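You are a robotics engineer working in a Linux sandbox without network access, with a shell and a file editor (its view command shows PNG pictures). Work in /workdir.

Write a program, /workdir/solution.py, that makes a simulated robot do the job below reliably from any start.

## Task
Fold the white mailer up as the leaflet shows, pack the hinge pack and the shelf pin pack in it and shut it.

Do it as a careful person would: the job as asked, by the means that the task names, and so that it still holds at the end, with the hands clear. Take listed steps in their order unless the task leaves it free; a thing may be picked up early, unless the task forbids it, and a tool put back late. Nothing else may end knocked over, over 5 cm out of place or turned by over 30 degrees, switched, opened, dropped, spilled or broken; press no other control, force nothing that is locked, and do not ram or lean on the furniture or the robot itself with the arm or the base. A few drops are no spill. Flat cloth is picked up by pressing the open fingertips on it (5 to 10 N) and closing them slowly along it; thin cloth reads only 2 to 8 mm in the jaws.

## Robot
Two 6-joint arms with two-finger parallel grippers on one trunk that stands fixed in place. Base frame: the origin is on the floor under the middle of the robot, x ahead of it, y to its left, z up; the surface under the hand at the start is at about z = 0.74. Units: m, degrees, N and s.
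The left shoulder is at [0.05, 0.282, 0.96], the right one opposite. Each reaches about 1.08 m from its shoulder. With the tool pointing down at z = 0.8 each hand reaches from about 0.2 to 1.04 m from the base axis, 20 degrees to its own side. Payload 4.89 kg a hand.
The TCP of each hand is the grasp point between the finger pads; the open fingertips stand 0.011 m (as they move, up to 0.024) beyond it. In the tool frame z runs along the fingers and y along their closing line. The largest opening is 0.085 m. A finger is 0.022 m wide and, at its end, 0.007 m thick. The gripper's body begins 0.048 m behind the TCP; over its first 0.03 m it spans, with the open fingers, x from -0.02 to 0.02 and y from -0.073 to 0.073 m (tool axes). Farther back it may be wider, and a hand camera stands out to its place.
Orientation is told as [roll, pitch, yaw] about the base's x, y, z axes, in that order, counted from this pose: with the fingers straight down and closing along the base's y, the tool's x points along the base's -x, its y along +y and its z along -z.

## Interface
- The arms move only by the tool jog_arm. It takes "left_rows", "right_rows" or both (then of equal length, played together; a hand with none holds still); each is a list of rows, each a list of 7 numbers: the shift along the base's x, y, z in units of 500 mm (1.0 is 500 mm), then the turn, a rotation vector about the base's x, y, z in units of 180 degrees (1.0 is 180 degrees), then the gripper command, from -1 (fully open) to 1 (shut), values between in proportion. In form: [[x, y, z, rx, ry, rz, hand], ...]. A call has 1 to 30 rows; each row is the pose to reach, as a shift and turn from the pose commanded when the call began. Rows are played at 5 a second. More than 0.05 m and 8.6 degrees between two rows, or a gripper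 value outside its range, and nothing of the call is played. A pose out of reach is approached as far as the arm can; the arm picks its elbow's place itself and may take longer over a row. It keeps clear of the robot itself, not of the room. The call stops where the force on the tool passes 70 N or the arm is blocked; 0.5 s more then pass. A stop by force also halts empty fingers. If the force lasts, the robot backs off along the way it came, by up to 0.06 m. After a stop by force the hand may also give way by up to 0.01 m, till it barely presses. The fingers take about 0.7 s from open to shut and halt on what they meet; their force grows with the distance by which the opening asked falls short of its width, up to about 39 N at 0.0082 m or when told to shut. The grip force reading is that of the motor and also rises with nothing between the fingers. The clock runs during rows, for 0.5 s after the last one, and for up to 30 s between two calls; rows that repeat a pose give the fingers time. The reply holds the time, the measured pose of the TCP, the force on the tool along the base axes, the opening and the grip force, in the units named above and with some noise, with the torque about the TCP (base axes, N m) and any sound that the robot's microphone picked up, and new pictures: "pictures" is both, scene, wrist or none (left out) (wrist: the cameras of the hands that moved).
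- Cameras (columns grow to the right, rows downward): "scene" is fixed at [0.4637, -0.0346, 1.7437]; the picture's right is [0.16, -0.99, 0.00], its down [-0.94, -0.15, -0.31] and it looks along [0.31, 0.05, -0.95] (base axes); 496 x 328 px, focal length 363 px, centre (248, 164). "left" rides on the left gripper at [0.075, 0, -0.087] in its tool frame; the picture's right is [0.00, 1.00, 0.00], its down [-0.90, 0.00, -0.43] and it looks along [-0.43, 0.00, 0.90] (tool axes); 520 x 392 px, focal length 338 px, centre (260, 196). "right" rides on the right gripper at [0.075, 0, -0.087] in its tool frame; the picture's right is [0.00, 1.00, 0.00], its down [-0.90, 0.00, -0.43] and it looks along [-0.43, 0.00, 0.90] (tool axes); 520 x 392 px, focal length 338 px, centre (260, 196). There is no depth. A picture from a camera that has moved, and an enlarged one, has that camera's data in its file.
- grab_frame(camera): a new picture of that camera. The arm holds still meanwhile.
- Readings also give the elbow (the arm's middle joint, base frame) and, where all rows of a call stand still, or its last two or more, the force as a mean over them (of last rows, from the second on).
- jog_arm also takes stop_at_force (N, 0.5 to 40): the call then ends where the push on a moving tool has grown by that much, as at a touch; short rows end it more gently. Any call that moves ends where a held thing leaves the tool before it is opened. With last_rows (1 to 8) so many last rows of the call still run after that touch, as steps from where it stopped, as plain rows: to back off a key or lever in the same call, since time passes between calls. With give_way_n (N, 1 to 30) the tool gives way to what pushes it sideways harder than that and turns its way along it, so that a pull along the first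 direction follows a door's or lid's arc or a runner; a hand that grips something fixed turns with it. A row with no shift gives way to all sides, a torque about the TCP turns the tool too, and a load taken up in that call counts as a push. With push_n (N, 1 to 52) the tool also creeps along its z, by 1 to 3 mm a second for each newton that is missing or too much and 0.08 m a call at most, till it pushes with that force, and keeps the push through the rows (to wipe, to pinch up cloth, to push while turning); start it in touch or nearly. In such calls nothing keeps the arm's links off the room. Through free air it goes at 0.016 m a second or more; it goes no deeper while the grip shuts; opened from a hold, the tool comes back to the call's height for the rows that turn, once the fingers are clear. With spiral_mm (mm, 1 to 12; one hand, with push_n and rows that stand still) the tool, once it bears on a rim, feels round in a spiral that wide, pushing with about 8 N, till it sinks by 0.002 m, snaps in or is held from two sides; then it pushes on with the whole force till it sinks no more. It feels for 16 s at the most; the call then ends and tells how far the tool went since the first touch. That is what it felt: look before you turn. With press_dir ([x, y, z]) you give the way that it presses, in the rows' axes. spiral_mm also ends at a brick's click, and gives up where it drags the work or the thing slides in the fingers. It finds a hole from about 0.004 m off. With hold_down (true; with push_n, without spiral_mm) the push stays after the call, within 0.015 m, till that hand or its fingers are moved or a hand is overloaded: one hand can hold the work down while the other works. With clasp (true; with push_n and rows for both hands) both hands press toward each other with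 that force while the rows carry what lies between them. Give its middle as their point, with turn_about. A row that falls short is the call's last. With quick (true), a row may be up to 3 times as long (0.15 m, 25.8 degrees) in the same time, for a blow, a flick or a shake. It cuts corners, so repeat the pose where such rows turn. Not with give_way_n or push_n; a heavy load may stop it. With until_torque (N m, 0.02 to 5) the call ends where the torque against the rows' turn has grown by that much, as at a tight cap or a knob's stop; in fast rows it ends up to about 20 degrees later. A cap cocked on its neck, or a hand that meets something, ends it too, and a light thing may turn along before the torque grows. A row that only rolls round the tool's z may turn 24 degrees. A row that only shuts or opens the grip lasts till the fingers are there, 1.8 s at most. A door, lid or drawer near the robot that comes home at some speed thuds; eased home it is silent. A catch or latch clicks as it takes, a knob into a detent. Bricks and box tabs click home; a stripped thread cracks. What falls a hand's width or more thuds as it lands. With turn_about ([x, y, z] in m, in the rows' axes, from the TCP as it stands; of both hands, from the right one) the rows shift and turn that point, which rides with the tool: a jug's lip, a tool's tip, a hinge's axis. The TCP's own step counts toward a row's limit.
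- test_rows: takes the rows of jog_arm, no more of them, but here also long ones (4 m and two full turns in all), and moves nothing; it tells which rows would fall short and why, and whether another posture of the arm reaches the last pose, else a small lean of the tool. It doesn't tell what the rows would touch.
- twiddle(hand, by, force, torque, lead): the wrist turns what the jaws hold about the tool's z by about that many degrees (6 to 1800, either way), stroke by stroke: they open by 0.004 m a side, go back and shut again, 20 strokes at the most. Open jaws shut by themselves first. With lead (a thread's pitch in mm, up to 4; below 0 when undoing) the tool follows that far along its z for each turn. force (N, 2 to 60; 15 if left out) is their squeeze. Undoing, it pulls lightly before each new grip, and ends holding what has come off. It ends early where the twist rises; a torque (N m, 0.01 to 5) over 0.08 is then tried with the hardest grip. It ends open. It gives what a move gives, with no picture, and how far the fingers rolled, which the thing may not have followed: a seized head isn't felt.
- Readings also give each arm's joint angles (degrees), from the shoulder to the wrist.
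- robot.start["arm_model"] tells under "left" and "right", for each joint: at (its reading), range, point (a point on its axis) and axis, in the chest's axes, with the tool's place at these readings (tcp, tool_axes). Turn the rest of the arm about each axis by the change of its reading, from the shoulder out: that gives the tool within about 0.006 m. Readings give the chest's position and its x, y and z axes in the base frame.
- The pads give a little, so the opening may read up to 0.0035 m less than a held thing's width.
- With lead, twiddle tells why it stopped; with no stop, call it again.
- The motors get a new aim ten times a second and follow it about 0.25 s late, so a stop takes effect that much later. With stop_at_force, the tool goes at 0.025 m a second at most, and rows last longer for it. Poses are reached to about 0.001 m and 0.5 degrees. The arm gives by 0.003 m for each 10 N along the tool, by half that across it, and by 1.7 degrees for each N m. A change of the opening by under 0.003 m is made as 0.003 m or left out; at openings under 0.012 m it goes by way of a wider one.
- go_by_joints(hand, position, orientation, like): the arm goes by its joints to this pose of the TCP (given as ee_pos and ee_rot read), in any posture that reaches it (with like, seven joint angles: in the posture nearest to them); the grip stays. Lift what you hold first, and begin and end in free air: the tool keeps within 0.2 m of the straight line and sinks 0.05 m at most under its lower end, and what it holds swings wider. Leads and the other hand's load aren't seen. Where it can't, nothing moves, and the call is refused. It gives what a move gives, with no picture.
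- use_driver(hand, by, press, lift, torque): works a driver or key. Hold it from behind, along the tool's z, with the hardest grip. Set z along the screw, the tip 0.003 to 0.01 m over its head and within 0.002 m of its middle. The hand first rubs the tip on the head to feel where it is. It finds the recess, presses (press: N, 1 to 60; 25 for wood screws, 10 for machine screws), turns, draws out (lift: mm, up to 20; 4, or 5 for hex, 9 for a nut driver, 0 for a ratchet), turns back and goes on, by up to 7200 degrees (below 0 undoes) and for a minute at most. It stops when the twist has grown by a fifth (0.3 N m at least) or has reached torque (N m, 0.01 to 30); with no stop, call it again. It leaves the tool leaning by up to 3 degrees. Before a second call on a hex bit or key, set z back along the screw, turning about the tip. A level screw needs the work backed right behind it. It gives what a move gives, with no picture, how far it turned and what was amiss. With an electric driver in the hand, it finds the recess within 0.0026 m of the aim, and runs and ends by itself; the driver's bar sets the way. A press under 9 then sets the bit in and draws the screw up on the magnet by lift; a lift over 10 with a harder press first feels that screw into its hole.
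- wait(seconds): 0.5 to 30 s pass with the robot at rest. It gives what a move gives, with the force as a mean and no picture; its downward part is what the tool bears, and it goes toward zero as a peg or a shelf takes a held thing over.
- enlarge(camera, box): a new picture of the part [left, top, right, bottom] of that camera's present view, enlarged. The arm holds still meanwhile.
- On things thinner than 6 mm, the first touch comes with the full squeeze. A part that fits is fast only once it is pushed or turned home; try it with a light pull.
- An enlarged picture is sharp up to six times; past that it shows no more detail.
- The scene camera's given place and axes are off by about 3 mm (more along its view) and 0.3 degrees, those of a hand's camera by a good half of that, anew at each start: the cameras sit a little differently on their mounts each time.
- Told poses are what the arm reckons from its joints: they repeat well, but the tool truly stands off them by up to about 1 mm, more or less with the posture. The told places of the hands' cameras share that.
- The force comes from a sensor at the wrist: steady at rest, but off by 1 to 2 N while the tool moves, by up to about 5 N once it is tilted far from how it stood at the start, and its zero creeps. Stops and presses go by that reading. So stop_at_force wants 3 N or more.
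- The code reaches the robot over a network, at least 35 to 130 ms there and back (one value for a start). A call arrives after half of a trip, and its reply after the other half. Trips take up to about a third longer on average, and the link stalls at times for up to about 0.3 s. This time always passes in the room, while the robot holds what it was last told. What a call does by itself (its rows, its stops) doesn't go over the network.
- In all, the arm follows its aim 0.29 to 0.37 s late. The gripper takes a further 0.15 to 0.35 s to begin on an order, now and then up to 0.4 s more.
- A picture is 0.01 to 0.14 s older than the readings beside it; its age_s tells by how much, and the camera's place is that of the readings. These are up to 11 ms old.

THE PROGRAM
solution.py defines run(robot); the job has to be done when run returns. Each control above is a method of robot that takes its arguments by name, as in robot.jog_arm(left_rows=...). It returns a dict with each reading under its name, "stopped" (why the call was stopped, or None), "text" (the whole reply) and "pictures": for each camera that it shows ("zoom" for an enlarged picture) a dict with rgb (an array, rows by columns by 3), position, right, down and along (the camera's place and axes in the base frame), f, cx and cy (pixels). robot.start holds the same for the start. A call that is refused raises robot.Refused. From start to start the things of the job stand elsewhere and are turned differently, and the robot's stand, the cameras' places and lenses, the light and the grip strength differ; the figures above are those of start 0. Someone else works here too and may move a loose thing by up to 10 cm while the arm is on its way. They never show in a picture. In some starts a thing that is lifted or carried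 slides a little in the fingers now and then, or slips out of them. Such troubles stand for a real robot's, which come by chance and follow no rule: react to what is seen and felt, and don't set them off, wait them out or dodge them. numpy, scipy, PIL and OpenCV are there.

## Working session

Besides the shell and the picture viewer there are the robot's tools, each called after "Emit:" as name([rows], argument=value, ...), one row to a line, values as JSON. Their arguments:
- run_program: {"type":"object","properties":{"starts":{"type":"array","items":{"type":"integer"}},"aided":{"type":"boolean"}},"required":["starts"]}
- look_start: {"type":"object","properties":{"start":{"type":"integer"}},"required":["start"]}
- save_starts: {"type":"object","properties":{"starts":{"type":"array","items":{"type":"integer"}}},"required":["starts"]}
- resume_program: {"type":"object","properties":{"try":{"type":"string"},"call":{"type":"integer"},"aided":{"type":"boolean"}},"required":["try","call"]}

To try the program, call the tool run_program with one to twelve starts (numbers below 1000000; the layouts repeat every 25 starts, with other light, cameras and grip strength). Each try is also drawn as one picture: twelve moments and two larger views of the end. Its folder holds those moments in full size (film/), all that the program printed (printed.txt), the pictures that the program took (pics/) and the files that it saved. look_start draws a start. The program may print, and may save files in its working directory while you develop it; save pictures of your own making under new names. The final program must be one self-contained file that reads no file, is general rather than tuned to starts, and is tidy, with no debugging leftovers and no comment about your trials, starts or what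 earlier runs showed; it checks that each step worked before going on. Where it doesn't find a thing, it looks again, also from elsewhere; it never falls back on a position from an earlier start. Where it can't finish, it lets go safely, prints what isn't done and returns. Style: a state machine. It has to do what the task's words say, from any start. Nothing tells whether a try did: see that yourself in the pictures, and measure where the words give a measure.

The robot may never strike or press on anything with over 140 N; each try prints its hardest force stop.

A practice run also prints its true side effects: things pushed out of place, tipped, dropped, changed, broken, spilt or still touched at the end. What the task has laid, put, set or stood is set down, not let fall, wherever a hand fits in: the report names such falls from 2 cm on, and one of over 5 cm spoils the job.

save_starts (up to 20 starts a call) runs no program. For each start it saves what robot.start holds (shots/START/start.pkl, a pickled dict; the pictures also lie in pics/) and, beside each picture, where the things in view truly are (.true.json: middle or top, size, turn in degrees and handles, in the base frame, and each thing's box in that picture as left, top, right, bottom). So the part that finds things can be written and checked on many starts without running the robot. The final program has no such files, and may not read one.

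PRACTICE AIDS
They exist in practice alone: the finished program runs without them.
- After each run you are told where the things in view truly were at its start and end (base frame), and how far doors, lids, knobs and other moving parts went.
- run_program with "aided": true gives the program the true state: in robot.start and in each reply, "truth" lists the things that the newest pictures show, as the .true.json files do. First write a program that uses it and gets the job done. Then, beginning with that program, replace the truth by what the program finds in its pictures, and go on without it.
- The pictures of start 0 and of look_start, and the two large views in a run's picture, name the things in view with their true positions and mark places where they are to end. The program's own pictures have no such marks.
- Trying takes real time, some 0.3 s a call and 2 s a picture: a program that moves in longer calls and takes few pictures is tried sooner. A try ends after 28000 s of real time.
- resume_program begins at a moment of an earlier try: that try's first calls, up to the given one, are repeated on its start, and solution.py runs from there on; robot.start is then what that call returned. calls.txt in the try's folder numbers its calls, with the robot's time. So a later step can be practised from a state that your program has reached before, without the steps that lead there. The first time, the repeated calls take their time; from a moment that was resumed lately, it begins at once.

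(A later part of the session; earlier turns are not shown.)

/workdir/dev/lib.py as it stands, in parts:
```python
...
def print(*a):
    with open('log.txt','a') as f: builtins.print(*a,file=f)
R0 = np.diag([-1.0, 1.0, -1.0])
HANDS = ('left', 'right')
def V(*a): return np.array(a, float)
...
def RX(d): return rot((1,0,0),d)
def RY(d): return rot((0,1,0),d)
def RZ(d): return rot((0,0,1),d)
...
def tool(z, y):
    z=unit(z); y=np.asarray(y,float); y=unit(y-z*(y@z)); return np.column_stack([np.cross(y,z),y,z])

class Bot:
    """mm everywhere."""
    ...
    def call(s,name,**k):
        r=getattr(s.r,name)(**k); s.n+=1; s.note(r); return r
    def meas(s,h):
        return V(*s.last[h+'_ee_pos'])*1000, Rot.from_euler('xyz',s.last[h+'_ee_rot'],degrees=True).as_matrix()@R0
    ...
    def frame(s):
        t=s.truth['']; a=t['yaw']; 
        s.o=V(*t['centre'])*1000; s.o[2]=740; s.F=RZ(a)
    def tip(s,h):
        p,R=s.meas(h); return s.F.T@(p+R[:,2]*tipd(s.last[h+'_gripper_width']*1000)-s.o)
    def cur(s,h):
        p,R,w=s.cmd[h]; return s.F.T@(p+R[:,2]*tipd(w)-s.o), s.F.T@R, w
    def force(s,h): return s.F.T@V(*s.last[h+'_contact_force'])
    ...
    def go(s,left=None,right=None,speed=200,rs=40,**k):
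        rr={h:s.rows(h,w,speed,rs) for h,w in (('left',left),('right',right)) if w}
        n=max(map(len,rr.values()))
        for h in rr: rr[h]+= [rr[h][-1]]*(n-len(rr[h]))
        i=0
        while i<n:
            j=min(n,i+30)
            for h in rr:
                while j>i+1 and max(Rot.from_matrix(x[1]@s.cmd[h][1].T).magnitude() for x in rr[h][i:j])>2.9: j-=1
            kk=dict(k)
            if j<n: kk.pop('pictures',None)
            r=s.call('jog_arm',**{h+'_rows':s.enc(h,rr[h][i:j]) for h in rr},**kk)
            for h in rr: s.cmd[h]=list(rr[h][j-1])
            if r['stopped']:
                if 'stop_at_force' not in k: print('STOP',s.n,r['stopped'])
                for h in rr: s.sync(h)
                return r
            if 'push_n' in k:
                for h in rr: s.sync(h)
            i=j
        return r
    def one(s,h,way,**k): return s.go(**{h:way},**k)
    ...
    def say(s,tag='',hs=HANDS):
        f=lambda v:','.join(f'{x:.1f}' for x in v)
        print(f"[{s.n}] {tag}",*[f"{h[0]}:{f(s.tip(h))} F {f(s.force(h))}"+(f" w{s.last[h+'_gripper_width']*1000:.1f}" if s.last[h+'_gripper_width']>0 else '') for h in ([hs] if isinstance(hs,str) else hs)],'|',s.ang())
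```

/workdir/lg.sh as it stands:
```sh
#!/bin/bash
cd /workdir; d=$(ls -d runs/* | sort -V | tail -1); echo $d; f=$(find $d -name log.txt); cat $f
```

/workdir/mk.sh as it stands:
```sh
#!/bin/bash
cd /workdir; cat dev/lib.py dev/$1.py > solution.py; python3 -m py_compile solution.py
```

View /workdir/pics/a.png

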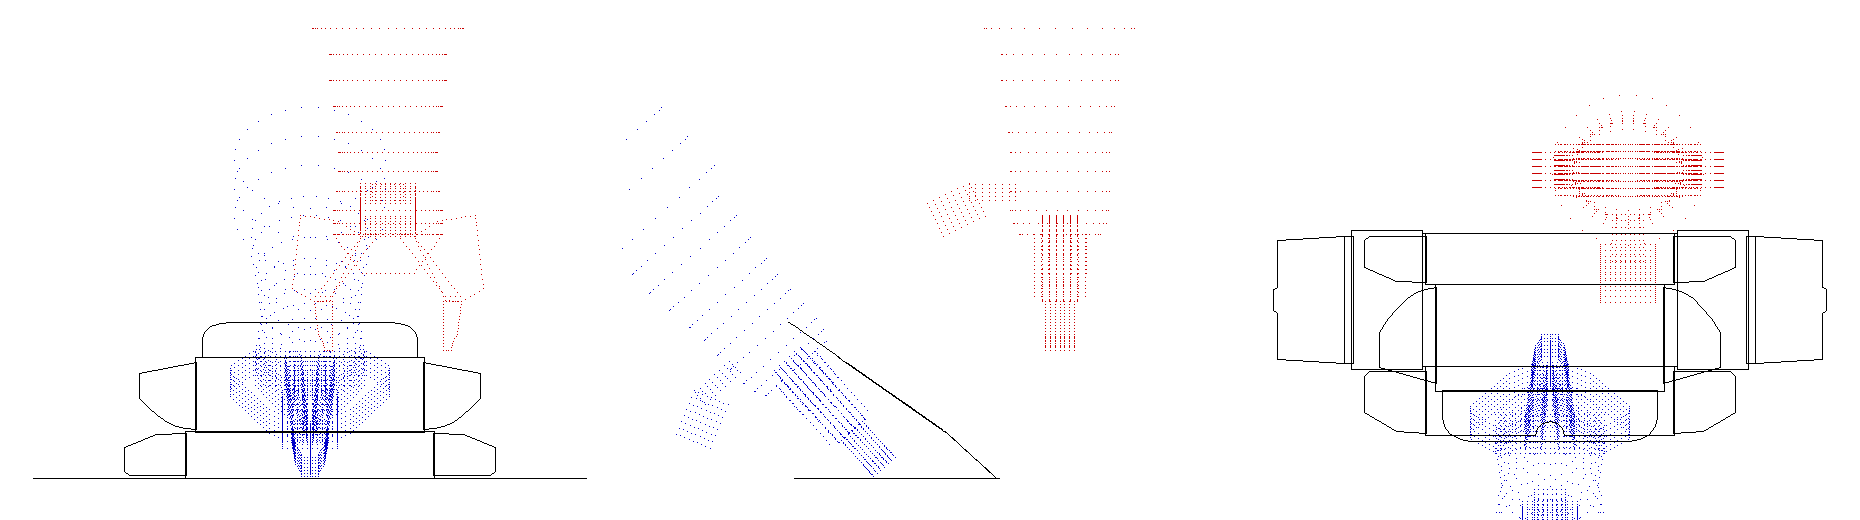

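View /workdir/pics/m0.png

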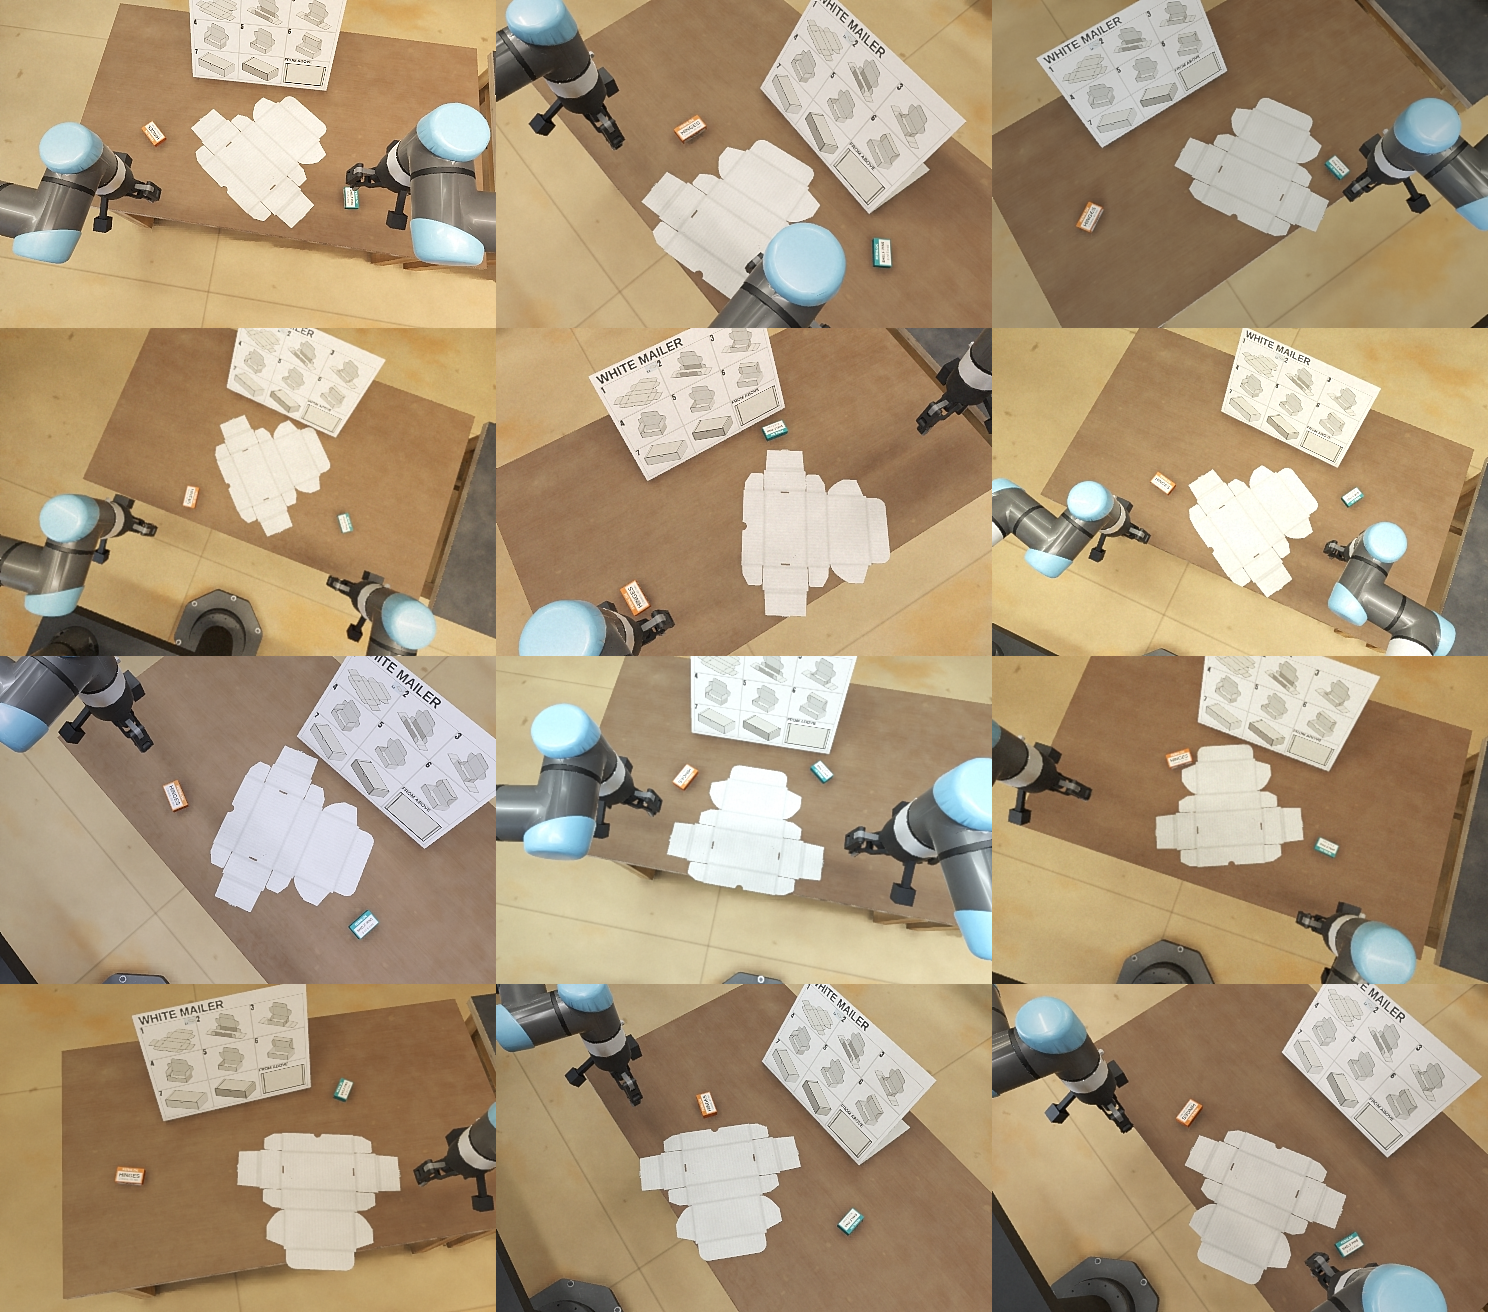

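```bash
cd /workdir && cat rect.py geo.py | head -70
```

```text
import json,glob,numpy as np,cv2
S=4 # px per mm
u=np.arange(-230*S,230*S)/S/1000; v=np.arange(270*S,-125*S,-1)/S/1000
U,V=np.meshgrid(u,v); a=np.radians(-81.0)
X=0.737+U*np.cos(a)-V*np.sin(a); Y=0.029+U*np.sin(a)+V*np.cos(a); P=np.stack([X,Y,np.full_like(X,0.743)],-1)
acc=np.zeros(P.shape); n=np.zeros(U.shape)
for f in sorted(glob.glob('runs/004_start13/pics/*zoom.png')):
    c=json.load(open(f[:-3]+'json')); im=cv2.imread(f)
    d=P-c['position']; z=d@c['along']; x=c['cx']+c['f']*(d@c['right'])/z-.5; y=c['cy']+c['f']*(d@c['down'])/z-.5
    w=((x>0)&(x<im.shape[1]-1)&(y>0)&(y<im.shape[0]-1))*1.
    acc+=cv2.remap(im,x.astype('f4'),y.astype('f4'),cv2.INTER_CUBIC)*w[...,None]; n+=w
out=(acc/np.maximum(n,1)[...,None]).astype('u1')
cv2.imwrite('pics/blank.png',out)
import json,pickle,numpy as np,collections
acc=collections.defaultdict(lambda: collections.defaultdict(list))
for i in range(25):
    th={}
    for c in ('scene','left','right'):
        for t in json.load(open(f'shots/{i}/pics/000_{c}.true.json'))['things']: th[t['name']]=t
    m=th['white mailer']; a=np.radians(m['yaw'])
    # refine the yaw from the pivots
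    p={k:np.array(t['pivot']) for k,t in th.items() if 'pivot' in t}
    d=[]
    for k in p:
        if 'left' in k and k.replace('left','right') in p: d.append(p[k.replace('left','right')]-p[k])
    if d:
        d=np.sum(d,0); a=np.arctan2(d[1],d[0])
    R=np.array([[np.cos(a),-np.sin(a),0],[np.sin(a),np.cos(a),0],[0,0,1]])
    c=np.array(m['centre']); c[2]=0.74
    print(i,m['yaw'],np.degrees(a).round(2),len(th),end=' ; ')
    for k,t in th.items():
        if 'mailer' not in k: continue
        for f in ('centre','pivot','top'):
            if f in t: acc[k][f].append(R.T@(np.array(t[f])-c))
        if 'handles' in t: acc[k]['handle'].append(R.T@(np.array(t['handles'][0])-c))
        if 'axis' in t: acc[k]['axis'].append(R.T@np.array(t['axis'])/1000); acc[k]['so']=[np.array(t['shut_open'])/1000]
print()
for k in sorted(acc):
    print(k,len(acc[k]['centre']),{f:(np.mean(v,0)*1000).round(1).tolist() for f,v in acc[k].items() if len(v)})
```

```bash
cd /workdir && cat >> dev/lib.py <<'EOF'
Rd=tool((0,0,-1),(-1,0,0))
STILL=[(None,)]
def low(R,w=0): return abs(R[2,0])*11+abs(R[2,1])*(6.5+w/2)
def pol(th,r): return r*np.cos(np.radians(th)), r*np.sin(np.radians(th))
EOF
cat > dev/e8.py <<'EOF'
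def run(robot):
    b=Bot(robot); b.frame()
    H,P='left','right'; s=-1
    Rh=RY(20*s)@RZ(90*s)@Rd
    U=45*s
    def at(th,r,tilt):
        R=RX(-tilt)@Rd; a,z=pol(th,r)
        return (V(U,51.5+a,1.4+z)-11*R[:,0],R)
    b.go(left=[((135*s,-5,150),Rh,0),((135*s,-5,14),)],right=[((U,252+11+5,150),Rd,0),((U,252+11+5,8),)])
    b.one(P,[((U,268,-6),)],speed=15,stop_at_force=4); b.say('table')
    z=b.tip(P)[2]+0.3*b.force(P)[2]+0.3
    b.one(P,[((U,268,z),)])
    b.one(H,[((135*s,-5,-2),)],speed=15,stop_at_force=4)
    b.one(H,STILL*6,push_n=25,hold_down=True,press_dir=[0,0,-1]); b.say('hold')
    dv=list(b.F@V(0,-1,0))
    b.one(P,STILL*6,push_n=5,press_dir=dv); b.say('push')
    p0=b.cur(P)[0]-at(-0.4,200.5,0)[0]; p0[0]=0; print(p0)
    for th,tl in ((3,8),(6,16),(12,20),(20,20)):
        p,R=at(th,200.5,tl); off=b.cur(P)[0]-(last if th>3 else at(-0.4,200.5,0)[0]); last=p
        b.one(P,[(p+off,R)],speed=30,push_n=5,press_dir=dv); b.say(f'up {th}')
    for th,r,tl in ((30,195,20),(50,188,20),(80,178,15),(110,170,5),(130,160,0),(140,150,0),(145,150,0)):
        b.one(P,[at(th,r,tl)],speed=100); b.say(f'arc {th}')
    b.call('wait',seconds=8); b.say('held')
    b.one(P,[at(th,r,tl) for th,r,tl in ((130,160,0),(110,170,0),(90,170,0),(70,170,10))]+STILL*3,speed=150); b.say('released')
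EOF
./mk.sh e8
cat > /tmp/t2.py <<'EOF'
import json,numpy as np
c=json.load(open('/workdir/start0/pics/000_scene.json'))
def hit(x,y,z=0.74):
    d=np.array(c['along'])+(x-c['cx'])/c['f']*np.array(c['right'])+(y-c['cy'])/c['f']*np.array(c['down']); p=np.array(c['position'])
    return (p+d*(z-p[2])/d[2]).round(3)
print(hit(170,222),hit(390,254),hit(193,76),hit(327,90))
EOF
python3 /tmp/t2.py
```

```text
[0.591 0.204 0.74 ] [ 0.6  -0.4   0.74] [1.054 0.235 0.74 ] [ 1.071 -0.188  0.74 ]
```

Emit:
run_program(starts=[0], aided=true)

```text
start 0: the program ran to its end; ended at 34 s after 19 calls; force stops 0; side effects: none; picture: runs/018_start0/film.png
truly, at the start (base frame, m): white mailer middle [0.789, 0.016, 0.741], turned -127.0 degrees; hinge pack middle [0.84, 0.315, 0.749], turned 48.0 degrees; white mailer inside top [0.792, 0.014, 0.743], turned -127.0 degrees; shelf pin pack middle [0.735, -0.278, 0.749], turned -173.0 degrees; white mailer left front ear middle [0.798, 0.156, 0.741], turned to -0.0 degrees (shut 90.0, open 0.0); white mailer front wall middle [0.726, 0.063, 0.741], turned to 0.0 degrees (shut 90.0, open 0.0); white mailer right inner wall middle [0.678, -0.131, 0.741], turned to 0.0 degrees (shut 90.0, open 0.0); white mailer right wall top middle [0.696, -0.108, 0.741], turned to -0.0 degrees (shut 90.0, open 0.0); white mailer right back ear middle [0.78, -0.123, 0.741], turned to 0.0 degrees (shut 90.0, open 0.0); white mailer right outer wall middle [0.714, -0.084, 0.741], turned to -0.0 degrees (shut 90.0, open 0.0); white mailer right lid wing middle [0.849, -0.162, 0.741], turned to 0.0 degrees (shut 90.0, open 0.0); white mailer right front ear middle [0.657, -0.031, 0.741], turned to -0.0 degrees (shut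 90.0, open 0.0); white mailer left outer wall middle [0.864, 0.116, 0.741], turned to -0.0 degrees (shut 90.0, open 0.0); white mailer left wall top middle [0.881, 0.14, 0.741], turned to -0.0 degrees (shut 90.0, open 0.0); white mailer left inner wall middle [0.899, 0.163, 0.741], turned to 0.0 degrees (shut 90.0, open 0.0); white mailer back wall middle [0.851, -0.031, 0.741], turned to -0.0 degrees (shut 90.0, open 0.0)
truly, at the end (base frame, m): white mailer middle [0.789, 0.016, 0.741], turned -127.0 degrees; hinge pack middle [0.84, 0.315, 0.749], turned 48.0 degrees; white mailer inside top [0.792, 0.014, 0.743], turned -127.0 degrees; shelf pin pack middle [0.735, -0.278, 0.749], turned -173.0 degrees; white mailer left front ear middle [0.798, 0.156, 0.741], turned to -0.0 degrees (shut 90.0, open 0.0); white mailer front wall middle [0.726, 0.063, 0.741], turned to 0.0 degrees (shut 90.0, open 0.0); white mailer left outer wall middle [0.864, 0.116, 0.741], turned to -0.0 degrees (shut 90.0, open 0.0); white mailer left wall top middle [0.881, 0.14, 0.741], turned to -0.0 degrees (shut 90.0, open 0.0); white mailer left inner wall middle [0.899, 0.163, 0.741], turned to 0.0 degrees (shut 90.0, open 0.0); white mailer left back ear middle [0.92, 0.064, 0.741], turned to 0.0 degrees (shut 90.0, open 0.0); white mailer right front ear middle [0.657, -0.031, 0.741], turned to -0.0 degrees (shut 90.0, open 0.0); white mailer back wall middle [0.851, -0.031, 0.741], turned to -0.0 degrees (shut 90.0, open 0.0); white mailer right back ear middle [0.78, -0.123, 0.741], turned to 0.0 degrees (shut 90.0, open 0.0); white mailer right lid wing middle [0.849, -0.162, 0.741], turned to 0.0 degrees (shut 90.0, open 0.0); white mailer right outer wall middle [0.714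, -0.084, 0.741], turned to -0.0 degrees (shut 90.0, open 0.0); white mailer lid middle [0.912, -0.076, 0.741], turned to -0.0 degrees (shut 90.0, open 0.0)
truly, parts that move: white mailer left front ear turns from 90 (shut) to 0 (open) degrees: -0 at the start, -0 to -0 on the way, -0 at the end; white mailer front wall turns from 90 (shut) to 0 (open) degrees: 0 at the start, 0 to 0 on the way, 0 at the end; white mailer right inner wall turns from 90 (shut) to 0 (open) degrees: 0 at the start, 0 to 0 on the way, 0 at the end; white mailer right wall top turns from 90 (shut) to 0 (open) degrees: -0 at the start, -0 to -0 on the way, -0 at the end; white mailer right back ear turns from 90 (shut) to 0 (open) degrees: 0 at the start, 0 to 0 on the way, 0 at the end; white mailer right outer wall turns from 90 (shut) to 0 (open) degrees: -0 at the start, -0 to -0 on the way, -0 at the end; white mailer right lid wing turns from 90 (shut) to 0 (open) degrees: 0 at the start, 0 to 0 on the way, 0 at the end; white mailer right front ear turns from 90 (shut) to 0 (open) degrees: -0 at the start, -0 to -0 on the way, -0 at the end
```

```bash
cd /workdir && ./lg.sh
```

```text
runs/018_start0
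[2] table l:-104.7,-145.3,192.5 F -0.1,-0.7,0.0 w42.9 r:65.5,203.6,185.1 F -0.1,-0.2,0.7 |  @0,0,1 y-127
[5] hold l:-104.6,-145.2,138.7 F -0.5,-0.2,0.3 r:66.7,202.5,206.7 F 0.1,0.1,0.5 |  @0,0,1 y-127
[6] push l:-104.3,-145.0,123.7 F -0.6,0.2,0.1 r:66.3,193.3,206.3 F -0.4,0.5,0.4 |  @0,0,1 y-127
[  0.  -69.7 206.3]
[7] up 3 l:-104.3,-145.2,123.7 F -0.5,0.2,-0.1 r:67.5,191.8,208.6 F -0.2,0.5,0.3 |  @0,0,1 y-127
[8] up 6 l:-104.3,-145.0,123.7 F -0.6,0.0,-0.2 r:68.7,190.7,208.7 F 0.0,0.1,0.1 |  @0,0,1 y-127
[9] up 12 l:-104.2,-145.1,123.7 F -0.5,-0.3,0.3 r:69.5,189.6,208.9 F 0.1,0.1,0.1 |  @0,0,1 y-127
[10] up 20 l:-104.2,-145.1,123.7 F -0.3,-0.2,0.3 r:71.0,188.2,208.5 F -0.2,0.4,0.2 |  @0,0,1 y-127
[11] arc 30 l:-104.2,-145.1,123.7 F -0.7,-0.3,0.0 r:70.9,188.1,208.6 F 0.3,0.1,0.7 |  @0,0,1 y-127
[12] arc 50 l:-104.3,-145.1,123.6 F -0.2,-0.1,0.2 r:70.8,140.3,255.1 F 0.2,0.4,0.3 |  @0,0,1 y-127
[13] arc 80 l:-104.3,-145.0,123.7 F -0.2,-0.0,-0.3 r:70.7,50.7,288.1 F -0.0,0.4,0.1 |  @0,0,1 y-127
[14] arc 110 l:-104.3,-145.2,123.7 F -0.1,-0.5,-0.4 r:71.2,-38.2,276.3 F -0.2,0.1,-0.1 |  @0,0,1 y-127
[15] arc 130 l:-104.2,-145.2,123.6 F -0.1,-0.3,-0.3 r:71.0,-83.1,240.9 F -0.2,-0.4,-0.7 |  @0,0,1 y-127
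[16] arc 140 l:-104.2,-145.1,123.7 F -0.4,-0.5,-0.1 r:70.9,-95.1,214.6 F -0.1,-0.1,0.2 |  @0,0,1 y-127
[17] arc 145 l:-104.2,-145.1,123.7 F -0.2,-0.4,-0.3 r:71.0,-102.7,203.9 F -0.1,-0.5,0.1 |  @0,0,1 y-127
[18] held l:-104.3,-145.2,123.7 F -0.2,-0.5,-0.1 r:70.4,-102.8,204.1 F -0.2,-0.2,0.1 |  @0,0,1 y-127
[19] released l:-104.3,-145.0,123.7 F -0.1,-0.4,0.0 r:70.9,77.9,274.7 F -0.0,-0.3,0.1 |  @0,0,1 y-127
```

```bash
cd /workdir && cut -c1-300 runs/018_start0/calls.txt | head -5; cut -c1-400 runs/018_start0/printed.txt | head; python3 - <<'EOF'
import pickle,pprint
s=pickle.load(open('shots/0/start.pkl','rb'))
pprint.pprint(s['arm_model'],width=200,compact=True)
EOF
```

```text
1 2.5 s jog_arm
2 4.1 s jog_arm
3 4.9 s jog_arm
4 6.8 s jog_arm
5 8.6 s jog_arm
{'left': {'at': [3.99, 12.59, 0.0, 99.31, 111.89, 89.93, 4.07],
          'axis': [[0.0, 0.0, -1.0], [0.0695, 0.9976, 0.0], [0.0, 0.0, 0.0], [0.0695, 0.9976, 0.0], [-0.0695, -0.9976, 0.0], [0.9976, -0.0695, -0.0001], [0.0002, 0.0013, 1.0]],
          'point': [[0.06, 0.42, 0.0], [0.0504, 0.2823, 0.0], [0.0504, 0.2823, 0.0], [0.1519, 0.4066, 0.4148], [0.5148, 0.3813, 0.2686], [0.5059, 0.2546, 0.2686], [0.6057, 0.2475, 0.1686]],
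          'range': [[-170.0, 170.0], [-95.0, 112.0], [0.0, 0.0], [2.0, 164.0], [-66.0, 273.0], [-170.0, 170.0], [-175.0, 175.0]],
          'slides': [False, False, False, False, False, False, False],
          'tcp': [0.6057, 0.2473, 0.0265],
          'tool_axes': [[-1.0, -0.0015, 0.0002], [-0.0015, 1.0, -0.0013], [-0.0002, -0.0013, -1.0]]},
 'right': {'at': [2.74, 19.57, 0.0, 80.49, 99.98, 90.02, 2.67],
           'axis': [[0.0, 0.0, 1.0], [-0.0477, 0.9989, 0.0], [0.0, 0.0, 0.0], [-0.0477, 0.9989, 0.0], [0.0477, -0.9989, 0.0], [-0.9989, -0.0477, 0.0013], [-0.0013, -0.0003, -1.0]],
           'point': [[0.06, -0.42, 0.0], [0.0534, -0.2822, 0.0], [0.0534, -0.2822, 0.0], [0.2019, -0.4062, 0.4004], [0.5874, -0.3878, 0.332], [0.5814, -0.2609, 0.332], [0.6811, -0.2562, 0.2318]],
           'range': [[-170.0, 170.0], [-95.0, 112.0], [0.0, 0.0], [2.0, 164.0], [-66.0, 273.0], [-170.0, 170.0], [-175.0, 175.0]],
           'slides': [False, False, False, False, False, False, False],
           'tcp': [0.6809, -0.2562, 0.0898],
           'tool_axes': [[-1.0, -0.0012, 0.0013], [-0.0012, 1.0, -0.0003], [-0.0013, -0.0003, -1.0]]}}
```

View /workdir/runs/018_start0/film.png

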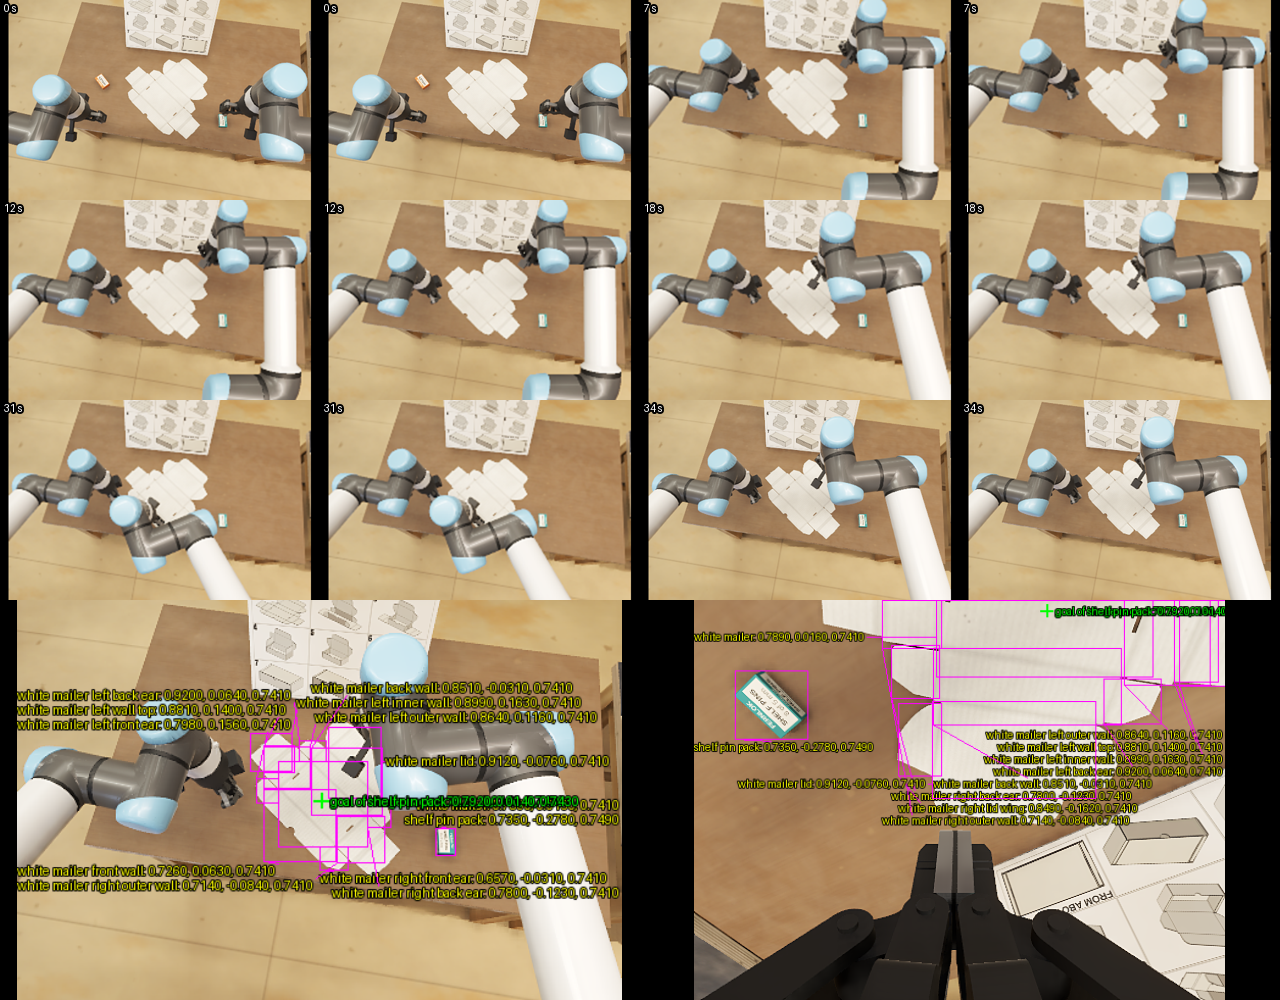

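```bash
cd /workdir && python3 - <<'EOF'
s=open('dev/lib.py').read()
s=s.replace("""            if 'push_n' in k:
""","""            if 'push_n' not in k and any(np.linalg.norm(s.meas(h)[0]-s.cmd[h][0])>12 for h in rr):
                print('SHORT',s.n,j-i,r['text']); raise SystemExit
            if 'push_n' in k:
""")
open('dev/lib.py','w').write(s)
EOF
./mk.sh e8
```

```text
(no output)
```

Emit:
run_program(starts=[0], aided=true)

```text
start 0: the program ran to its end; ended at 2 s after 1 calls; force stops 0; side effects: none; picture: runs/019_start0/film.png
truly, at the start (base frame, m): white mailer middle [0.789, 0.016, 0.741], turned -127.0 degrees; hinge pack middle [0.84, 0.315, 0.749], turned 48.0 degrees; white mailer inside top [0.792, 0.014, 0.743], turned -127.0 degrees; shelf pin pack middle [0.735, -0.278, 0.749], turned -173.0 degrees; white mailer left front ear middle [0.798, 0.156, 0.741], turned to -0.0 degrees (shut 90.0, open 0.0); white mailer front wall middle [0.726, 0.063, 0.741], turned to 0.0 degrees (shut 90.0, open 0.0); white mailer right inner wall middle [0.678, -0.131, 0.741], turned to 0.0 degrees (shut 90.0, open 0.0); white mailer right wall top middle [0.696, -0.108, 0.741], turned to -0.0 degrees (shut 90.0, open 0.0); white mailer right back ear middle [0.78, -0.123, 0.741], turned to 0.0 degrees (shut 90.0, open 0.0); white mailer right outer wall middle [0.714, -0.084, 0.741], turned to -0.0 degrees (shut 90.0, open 0.0); white mailer right lid wing middle [0.849, -0.162, 0.741], turned to 0.0 degrees (shut 90.0, open 0.0); white mailer right front ear middle [0.657, -0.031, 0.741], turned to -0.0 degrees (shut 90.0, open 0.0); white mailer left outer wall middle [0.864, 0.116, 0.741], turned to -0.0 degrees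 (shut 90.0, open 0.0); white mailer left wall top middle [0.881, 0.14, 0.741], turned to -0.0 degrees (shut 90.0, open 0.0); white mailer left inner wall middle [0.899, 0.163, 0.741], turned to 0.0 degrees (shut 90.0, open 0.0); white mailer back wall middle [0.851, -0.031, 0.741], turned to -0.0 degrees (shut 90.0, open 0.0)
truly, at the end (base frame, m): white mailer middle [0.789, 0.016, 0.741], turned -127.0 degrees; hinge pack middle [0.84, 0.315, 0.749], turned 48.0 degrees; white mailer inside top [0.792, 0.014, 0.743], turned -127.0 degrees; shelf pin pack middle [0.735, -0.278, 0.749], turned -173.0 degrees; white mailer left front ear middle [0.798, 0.156, 0.741], turned to -0.0 degrees (shut 90.0, open 0.0); white mailer right lid wing middle [0.849, -0.162, 0.741], turned to 0.0 degrees (shut 90.0, open 0.0); white mailer tuck flap middle [0.97, -0.12, 0.741], turned to -0.0 degrees (shut 90.0, open 0.0); white mailer lid middle [0.912, -0.076, 0.741], turned to -0.0 degrees (shut 90.0, open 0.0); white mailer front wall middle [0.726, 0.063, 0.741], turned to 0.0 degrees (shut 90.0, open 0.0); white mailer left outer wall middle [0.864, 0.116, 0.741], turned to -0.0 degrees (shut 90.0, open 0.0); white mailer right back ear middle [0.78, -0.123, 0.741], turned to 0.0 degrees (shut 90.0, open 0.0); white mailer left wall top middle [0.881, 0.14, 0.741], turned to -0.0 degrees (shut 90.0, open 0.0); white mailer back wall middle [0.851, -0.031, 0.741], turned to -0.0 degrees (shut 90.0, open 0.0); white mailer left inner wall middle [0.899, 0.163, 0.741], turned to 0.0 degrees (shut 90.0, open 0.0); white mailer left lid wing middle [0.976, 0.008, 0.741], turned to 0.0 degrees (shut 90.0, open 0.0); white mailer right outer wall middle [0.714, -0.084, 0.741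], turned to -0.0 degrees (shut 90.0, open 0.0)
truly, parts that move: white mailer left front ear turns from 90 (shut) to 0 (open) degrees: -0 at the start, -0 to -0 on the way, -0 at the end; white mailer front wall turns from 90 (shut) to 0 (open) degrees: 0 at the start, 0 to 0 on the way, 0 at the end; white mailer right inner wall turns from 90 (shut) to 0 (open) degrees: 0 at the start, 0 to 0 on the way, 0 at the end; white mailer right wall top turns from 90 (shut) to 0 (open) degrees: -0 at the start, -0 to -0 on the way, -0 at the end; white mailer right back ear turns from 90 (shut) to 0 (open) degrees: 0 at the start, 0 to 0 on the way, 0 at the end; white mailer right outer wall turns from 90 (shut) to 0 (open) degrees: -0 at the start, -0 to -0 on the way, -0 at the end; white mailer right lid wing turns from 90 (shut) to 0 (open) degrees: 0 at the start, 0 to 0 on the way, 0 at the end; white mailer right front ear turns from 90 (shut) to 0 (open) degrees: -0 at the start, -0 to -0 on the way, -0 at the end
```

```bash
cd /workdir && ./lg.sh
```

```text
runs/019_start0
SHORT 1 20 clock: 2.5
left_ee_pos: [0.7363, 0.1915, 0.9539]
left_ee_rot: [-6.3, -10.2, -62.4]
left_contact_force: [-0.2, 0.6, -0.2]
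left_torque: [-0.1, -0.04, 0.01]
left_gripper_width: 0.0429
left_finger_force: 0.1
left_joint angles: [3.7, 31.3, 0.0, 78.4, 109.6, 78.0, -59.3]
left_elbow: [0.2799, 0.3991, 1.323]
right_ee_pos: [0.9115, -0.1583, 0.962]
right_ee_rot: [0.1, -0.4, -24.6]
right_contact_force: [0.3, 0.2, 0.0]
right_torque: [-0.02, 0.05, 0.0]
right_gripper_width: 0.0237
right_finger_force: 0.0
right_joint angles: [8.5, 70.3, 0.0, 4.9, 75.6, 90.2, 33.1]
right_elbow: [0.455, -0.3541, 1.1032]
right hand out of reach, approached as far as the arm can: row 8 (row 8: joint 3 at its end (1 is at the shoulder); short by 0.026 m and 2.0 degrees)
left joints allow a turn about the tool's z of: [110.0, -230.0]
right joints allow a turn about the tool's z of: [140.0, -200.0]
chest position: [0.0002, 0.0001, 0.9601]
chest axes: [[1.0, 0.0, 0.0], [0.0, 1.0, 0.0], [0.0, 0.0, 1.0]]
```

```bash
cd /workdir && cat > dev/e9.py <<'EOF'
def run(robot):
    b=Bot(robot); b.frame()
    def pose():
        t=b.truth['']; return V(*t['centre'][:2],0.74)*1000, t['yaw']
    b.F=np.eye(3); b.o=V(0,0,740)
    R={'left':RX(-20)@RY(-15)@R0,'right':RX(20)@RY(-15)@R0}
    for pts in (((-90,45),(90,45)),((-180,0),(180,0)),((-20,-80),(20,200)),((-60,-30),(60,150))):
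      for N,sp in ((6,100),(15,100),(15,25)):
        o,a=pose(); o=o-b.o
        P={h:o+RZ(a)@V(*p,0) for h,p in zip(HANDS,pts)}; C=(P['left']+P['right'])/2
        b.go(**{h:[(P[h]+V(0,0,25),R[h],0),(P[h]+V(0,0,3+low(R[h])+2),)] for h in HANDS})
        b.go(**{h:STILL*5 for h in HANDS},push_n=N,press_dir=[0,0,-1])
        out=f'{pts} N{N} v{sp} Fz {b.force("left")[2]:.0f},{b.force("right")[2]:.0f}:'
        for d in (24,-24):
            o0,a0=pose(); cur={h:b.cur(h)[0] for h in HANDS}; C=(cur['left']+cur['right'])/2; t0=b.last['clock']
            b.go(**{h:[(C+RZ(d*k/4)@(cur[h]-C),) for k in range(1,5)] for h in HANDS},speed=sp,push_n=N,press_dir=[0,0,-1])
            o1,a1=pose(); out+=f' turn {a1-a0:.0f} shift {(o1-o0)[:2]} t {b.last["clock"]-t0:.1f} Fz {b.force("left")[2]:.0f},{b.force("right")[2]:.0f};'
        print(out)
        b.go(**{h:[(b.cur(h)[0]+V(0,0,20),)] for h in HANDS})
EOF
./mk.sh e9; grep -h dragged runs/*/log.txt runs/*/*/log.txt 2>/dev/null | head -5
```

```text
[4] dragged l:-0.1,1.5,3.0 F 0.4,3.0,5.3 w85.6 r:630.3,-258.5,272.2 F 0.2,-0.0,0.4 w85.2 |  @2,31,1 y-85
[3] dragged l:-79.8,40.3,3.3 F -1.3,0.6,9.9 r:80.3,42.4,3.9 F 0.8,4.4,7.0 |  @4,31,1 y-84
[4] dragged l:-82.3,17.9,3.8 F -0.8,-1.5,9.7 r:77.5,3.7,4.0 F -0.3,4.3,6.6 | fw=1 low=1 @2,14,1 y-87
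[5] dragged l:-84.4,8.9,3.7 F -1.8,1.3,9.5 r:74.7,-14.7,4.1 F 2.1,3.6,7.4 | fw=1 lbe=1 low=1 @0,5,1 y-88
[6] dragged l:-84.2,7.0,3.5 F -2.4,2.6,9.8 r:73.8,-22.1,4.0 F 1.5,3.9,7.4 | fw=1 lbe=1 low=1 @0,2,1 y-89
```

Emit:
run_program(starts=[5], aided=true)

```text
start 5: the program ran to its end; ended at 97 s after 60 calls; force stops 2, the hardest at 70 N; side effects: none; picture: runs/020_start5/film.png
truly, at the start (base frame, m): white mailer middle [0.695, -0.064, 0.741], turned -121.0 degrees; hinge pack middle [0.735, 0.212, 0.749], turned -102.0 degrees; white mailer inside top [0.699, -0.066, 0.743], turned -121.0 degrees; shelf pin pack middle [0.933, -0.343, 0.749], turned 149.0 degrees; white mailer right lid wing middle [0.774, -0.235, 0.741], turned to 0.0 degrees (shut 90.0, open 0.0); white mailer right back ear middle [0.701, -0.204, 0.741], turned to 0.0 degrees (shut 90.0, open 0.0); white mailer right inner wall middle [0.601, -0.221, 0.741], turned to 0.0 degrees (shut 90.0, open 0.0); white mailer right wall top middle [0.615, -0.197, 0.741], turned to 0.0 degrees (shut 90.0, open 0.0); white mailer left front ear middle [0.69, 0.076, 0.741], turned to -0.0 degrees (shut 90.0, open 0.0); white mailer right outer wall middle [0.631, -0.171, 0.741], turned to -0.0 degrees (shut 90.0, open 0.0); white mailer front wall middle [0.629, -0.024, 0.741], turned to 0.0 degrees (shut 90.0, open 0.0); white mailer lid middle [0.828, -0.144, 0.741], turned to -0.0 degrees (shut 90.0, open 0.0); white mailer right front ear middle [0.569, -0.125, 0.741], turned to -0.0 degrees (shut 90.0, open 0.0); white mailer left outer wall middle [0.76, 0.043, 0.741], turned to -0.0 degrees (shut 90.0, open 0.0); white mailer back wall middle [0.762, -0.104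, 0.741], turned to -0.0 degrees (shut 90.0, open 0.0); white mailer tuck flap middle [0.89, -0.181, 0.741], turned to -0.0 degrees (shut 90.0, open 0.0)
truly, at the end (base frame, m): white mailer middle [0.733, -0.076, 0.742], turned -122.0 degrees; hinge pack middle [0.735, 0.212, 0.749], turned -102.0 degrees; white mailer inside top [0.736, -0.078, 0.743], turned -122.0 degrees; shelf pin pack middle [0.933, -0.343, 0.749], turned 149.0 degrees; white mailer right lid wing middle [0.809, -0.248, 0.742], turned to 1.3 degrees (shut 90.0, open 0.0); white mailer front wall middle [0.666, -0.035, 0.742], turned to 1.0 degrees (shut 90.0, open 0.0); white mailer lid middle [0.864, -0.157, 0.741], turned to 0.0 degrees (shut 90.0, open 0.0); white mailer left front ear middle [0.729, 0.064, 0.742], turned to 0.1 degrees (shut 90.0, open 0.0); white mailer left outer wall middle [0.798, 0.03, 0.742], turned to 0.4 degrees (shut 90.0, open 0.0); white mailer right back ear middle [0.736, -0.216, 0.742], turned to 1.0 degrees (shut 90.0, open 0.0); white mailer back wall middle [0.799, -0.117, 0.742], turned to -0.0 degrees (shut 90.0, open 0.0); white mailer tuck flap middle [0.926, -0.195, 0.742], turned to 0.7 degrees (shut 90.0, open 0.0); white mailer left wall top middle [0.814, 0.056, 0.742], turned to -0.3 degrees (shut 90.0, open 0.0); white mailer left inner wall middle [0.829, 0.081, 0.742], turned to 0.2 degrees (shut 90.0, open 0.0); white mailer left back ear middle [0.859, -0.016, 0.742], turned to 1.1 degrees (shut 90.0, open 0.0); white mailer right outer wall middle [0.667, -0.183, 0.742], turned to 0.3 degrees (shut 90.0, open 0.0)
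truly, parts that move: white mailer right lid wing turns from 90 (shut) to 0 (open) degrees: 0 at the start, 0 to 1.3 on the way, 1.3 at the end; white mailer right back ear turns from 90 (shut) to 0 (open) degrees: 0 at the start, 0 to 1 on the way, 1 at the end; white mailer right inner wall turns from 90 (shut) to 0 (open) degrees: 0 at the start, 0 to 0.2 on the way, 0.1 at the end; white mailer right wall top turns from 90 (shut) to 0 (open) degrees: 0 at the start, -0.2 to 0 on the way, -0.1 at the end; white mailer left front ear turns from 90 (shut) to 0 (open) degrees: -0 at the start, -0 to 0.1 on the way, 0.1 at the end; white mailer right outer wall turns from 90 (shut) to 0 (open) degrees: -0 at the start, -0 to 0.9 on the way, 0.3 at the end; white mailer front wall turns from 90 (shut) to 0 (open) degrees: 0 at the start, 0 to 1 on the way, 1 at the end; white mailer lid turns from 90 (shut) to 0 (open) degrees: -0 at the start, -0 to 0.1 on the way, 0 at the end
```

```bash
cd /workdir && ./lg.sh
```

```text
runs/020_start5
((-90, 45), (90, 45)) N6 v100 Fz 5,7: turn 12 shift [-8. -4.] t 1.5 Fz 5,5; turn -13 shift [12.  4.] t 1.5 Fz 6,6;
((-90, 45), (90, 45)) N15 v100 Fz 14,15: turn 13 shift [-7. -6.] t 1.6 Fz 14,14; turn -17 shift [8. 9.] t 1.5 Fz 14,14;
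((-90, 45), (90, 45)) N15 v25 Fz 14,13: turn 13 shift [-9. -5.] t 2.3 Fz 16,13; turn -18 shift [ 8. 10.] t 2.3 Fz 16,14;
((-180, 0), (180, 0)) N6 v100 Fz 6,5: turn 17 shift [-1.  7.] t 1.6 Fz 6,5; turn -15 shift [12. -9.] t 1.5 Fz 7,5;
((-180, 0), (180, 0)) N15 v100 Fz 14,14: turn 17 shift [-2.  8.] t 1.5 Fz 13,11; turn -17 shift [10. -7.] t 1.5 Fz 12,13;
((-180, 0), (180, 0)) N15 v25 Fz 14,14: turn 17 shift [-2.  9.] t 3.9 Fz 17,14; turn -17 shift [ 9. -8.] t 4.1 Fz 15,15;
((-20, -80), (20, 200)) N6 v100 Fz 6,7: turn 11 shift [-2. -7.] t 1.5 Fz 5,6; turn -10 shift [4. 1.] t 1.5 Fz 5,6;
((-20, -80), (20, 200)) N15 v100 Fz 15,14: turn 13 shift [-4. -8.] t 1.6 Fz 17,13; turn -12 shift [5. 5.] t 1.5 Fz 14,15;
((-20, -80), (20, 200)) N15 v25 Fz 14,14: turn 16 shift [-4. -4.] t 3.1 Fz 14,15; turn -13 shift [ 3. -1.] t 3.1 Fz 15,16;
((-60, -30), (60, 150)) N6 v100 Fz 5,7: turn 9 shift [ 0. -3.] t 1.6 Fz 5,7; turn -8 shift [4. 2.] t 1.5 Fz 5,4;
((-60, -30), (60, 150)) N15 v100 Fz 14,15: turn 10 shift [-2. -6.] t 1.5 Fz 14,15; turn -9 shift [6. 4.] t 1.5 Fz 16,14;
STOP 58 stopped in row 10 (left hand): the force on the tool passed its limit at 70 N (the readings are from after the stop); the commanded pose is now the measured one
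STOP 59 stopped in row 5 (right hand): the force on the tool passed its limit at 70 N (the readings are from after the stop); the commanded pose is now the measured one
((-60, -30), (60, 150)) N15 v25 Fz 15,15: turn 8 shift [-1. -5.] t 2.5 Fz 3,2; turn -3 shift [2. 0.] t 1.4 Fz 3,3;
```

```bash
cd /workdir && cat > /tmp/t3.py <<'EOF'
import pickle,numpy as np,cv2
ims=[]
for i in range(25):
    c=pickle.load(open(f'/workdir/shots/{i}/start.pkl','rb'))['pictures']['scene']
    X,Y=np.meshgrid(np.arange(1500,350,-2.),np.arange(800,-800,-2.),indexing='ij')
    d=np.stack([X,Y,0*X+740],-1)-np.array(c['position'])*1000; z=d@c['along']
    x=(c['cx']+c['f']*(d@c['right'])/z-.5).astype('f4'); y=(c['cy']+c['f']*(d@c['down'])/z-.5).astype('f4')
    im=cv2.remap(c['rgb'],x,y,cv2.INTER_LINEAR); ok=(x>2)&(x<493)&(y>2)&(y<325)
    g=im.astype(float).sum(2); g=(g[4:]-g[:-4])*(ok[4:]&ok[:-4]); s=np.median(np.clip(g,-60,60)[:,200:600],axis=1)+np.clip(g,-60,60)[:,200:600].mean(1)
    s[X[2:-2,0]>760]=0; k=np.argmax(abs(s)); e=X[k+2,0]; print(i,e,round(s[k]),np.round(c['position'],2),end=' | ')
    im=im[...,::-1].copy(); cv2.line(im,(0,k+2),(100,k+2),(0,0,255),2)
    for yy in (-600,-400,0,400,600): cv2.line(im,((800-yy)//2,0),((800-yy)//2,30),(0,255,0),3)
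    for dx in (400,500): cv2.line(im,(0,k+2-dx//2),(799,k+2-dx//2),(255,0,0),1)
    cv2.putText(im,str(i),(5,60),0,2,(255,255,255),3); ims.append(cv2.resize(im,None,fx=.5,fy=.5,interpolation=cv2.INTER_AREA))
cv2.imwrite('/workdir/pics/a.png',np.vstack([np.hstack(ims[r*5:r*5+5]) for r in range(5)]))
EOF
python3 /tmp/t3.py
```

```text
0 432.0 -119 [ 0.46 -0.03  1.74] | 1 554.0 87 [ 0.51 -0.23  1.71] | 2 596.0 97 [0.52 0.11 1.91] | 3 544.0 104 [0.59 0.06 1.79] | 4 554.0 89 [0.54 0.22 1.75] | 5 372.0 100 [ 0.44 -0.18  2.09] | 6 546.0 98 [0.6  0.02 1.74] | 7 470.0 108 [0.37 0.1  1.69] | 8 548.0 117 [ 0.6  -0.16  1.72] | 9 536.0 -88 [0.42 0.27 1.85] | 10 548.0 89 [ 0.49 -0.43  1.84] | 11 426.0 -103 [ 0.53 -0.24  1.72] | 12 532.0 -97 [0.57 0.06 1.96] | 13 410.0 -108 [0.42 0.12 2.02] | 14 602.0 120 [ 0.64 -0.3   1.71] | 15 600.0 110 [0.68 0.   1.74] | 16 562.0 107 [ 0.57 -0.09  1.78] | 17 646.0 104 [ 0.38 -0.23  1.89] | 18 504.0 118 [0.48 0.17 1.66] | 19 654.0 105 [0.52 0.04 2.  ] | 20 556.0 120 [ 0.59 -0.05  1.75] | 21 506.0 94 [ 0.56 -0.28  1.71] | 22 548.0 96 [0.48 0.04 1.71] | 23 566.0 101 [ 0.45 -0.05  1.75] | 24 496.0 100 [ 0.52 -0.02  1.78] | 
```

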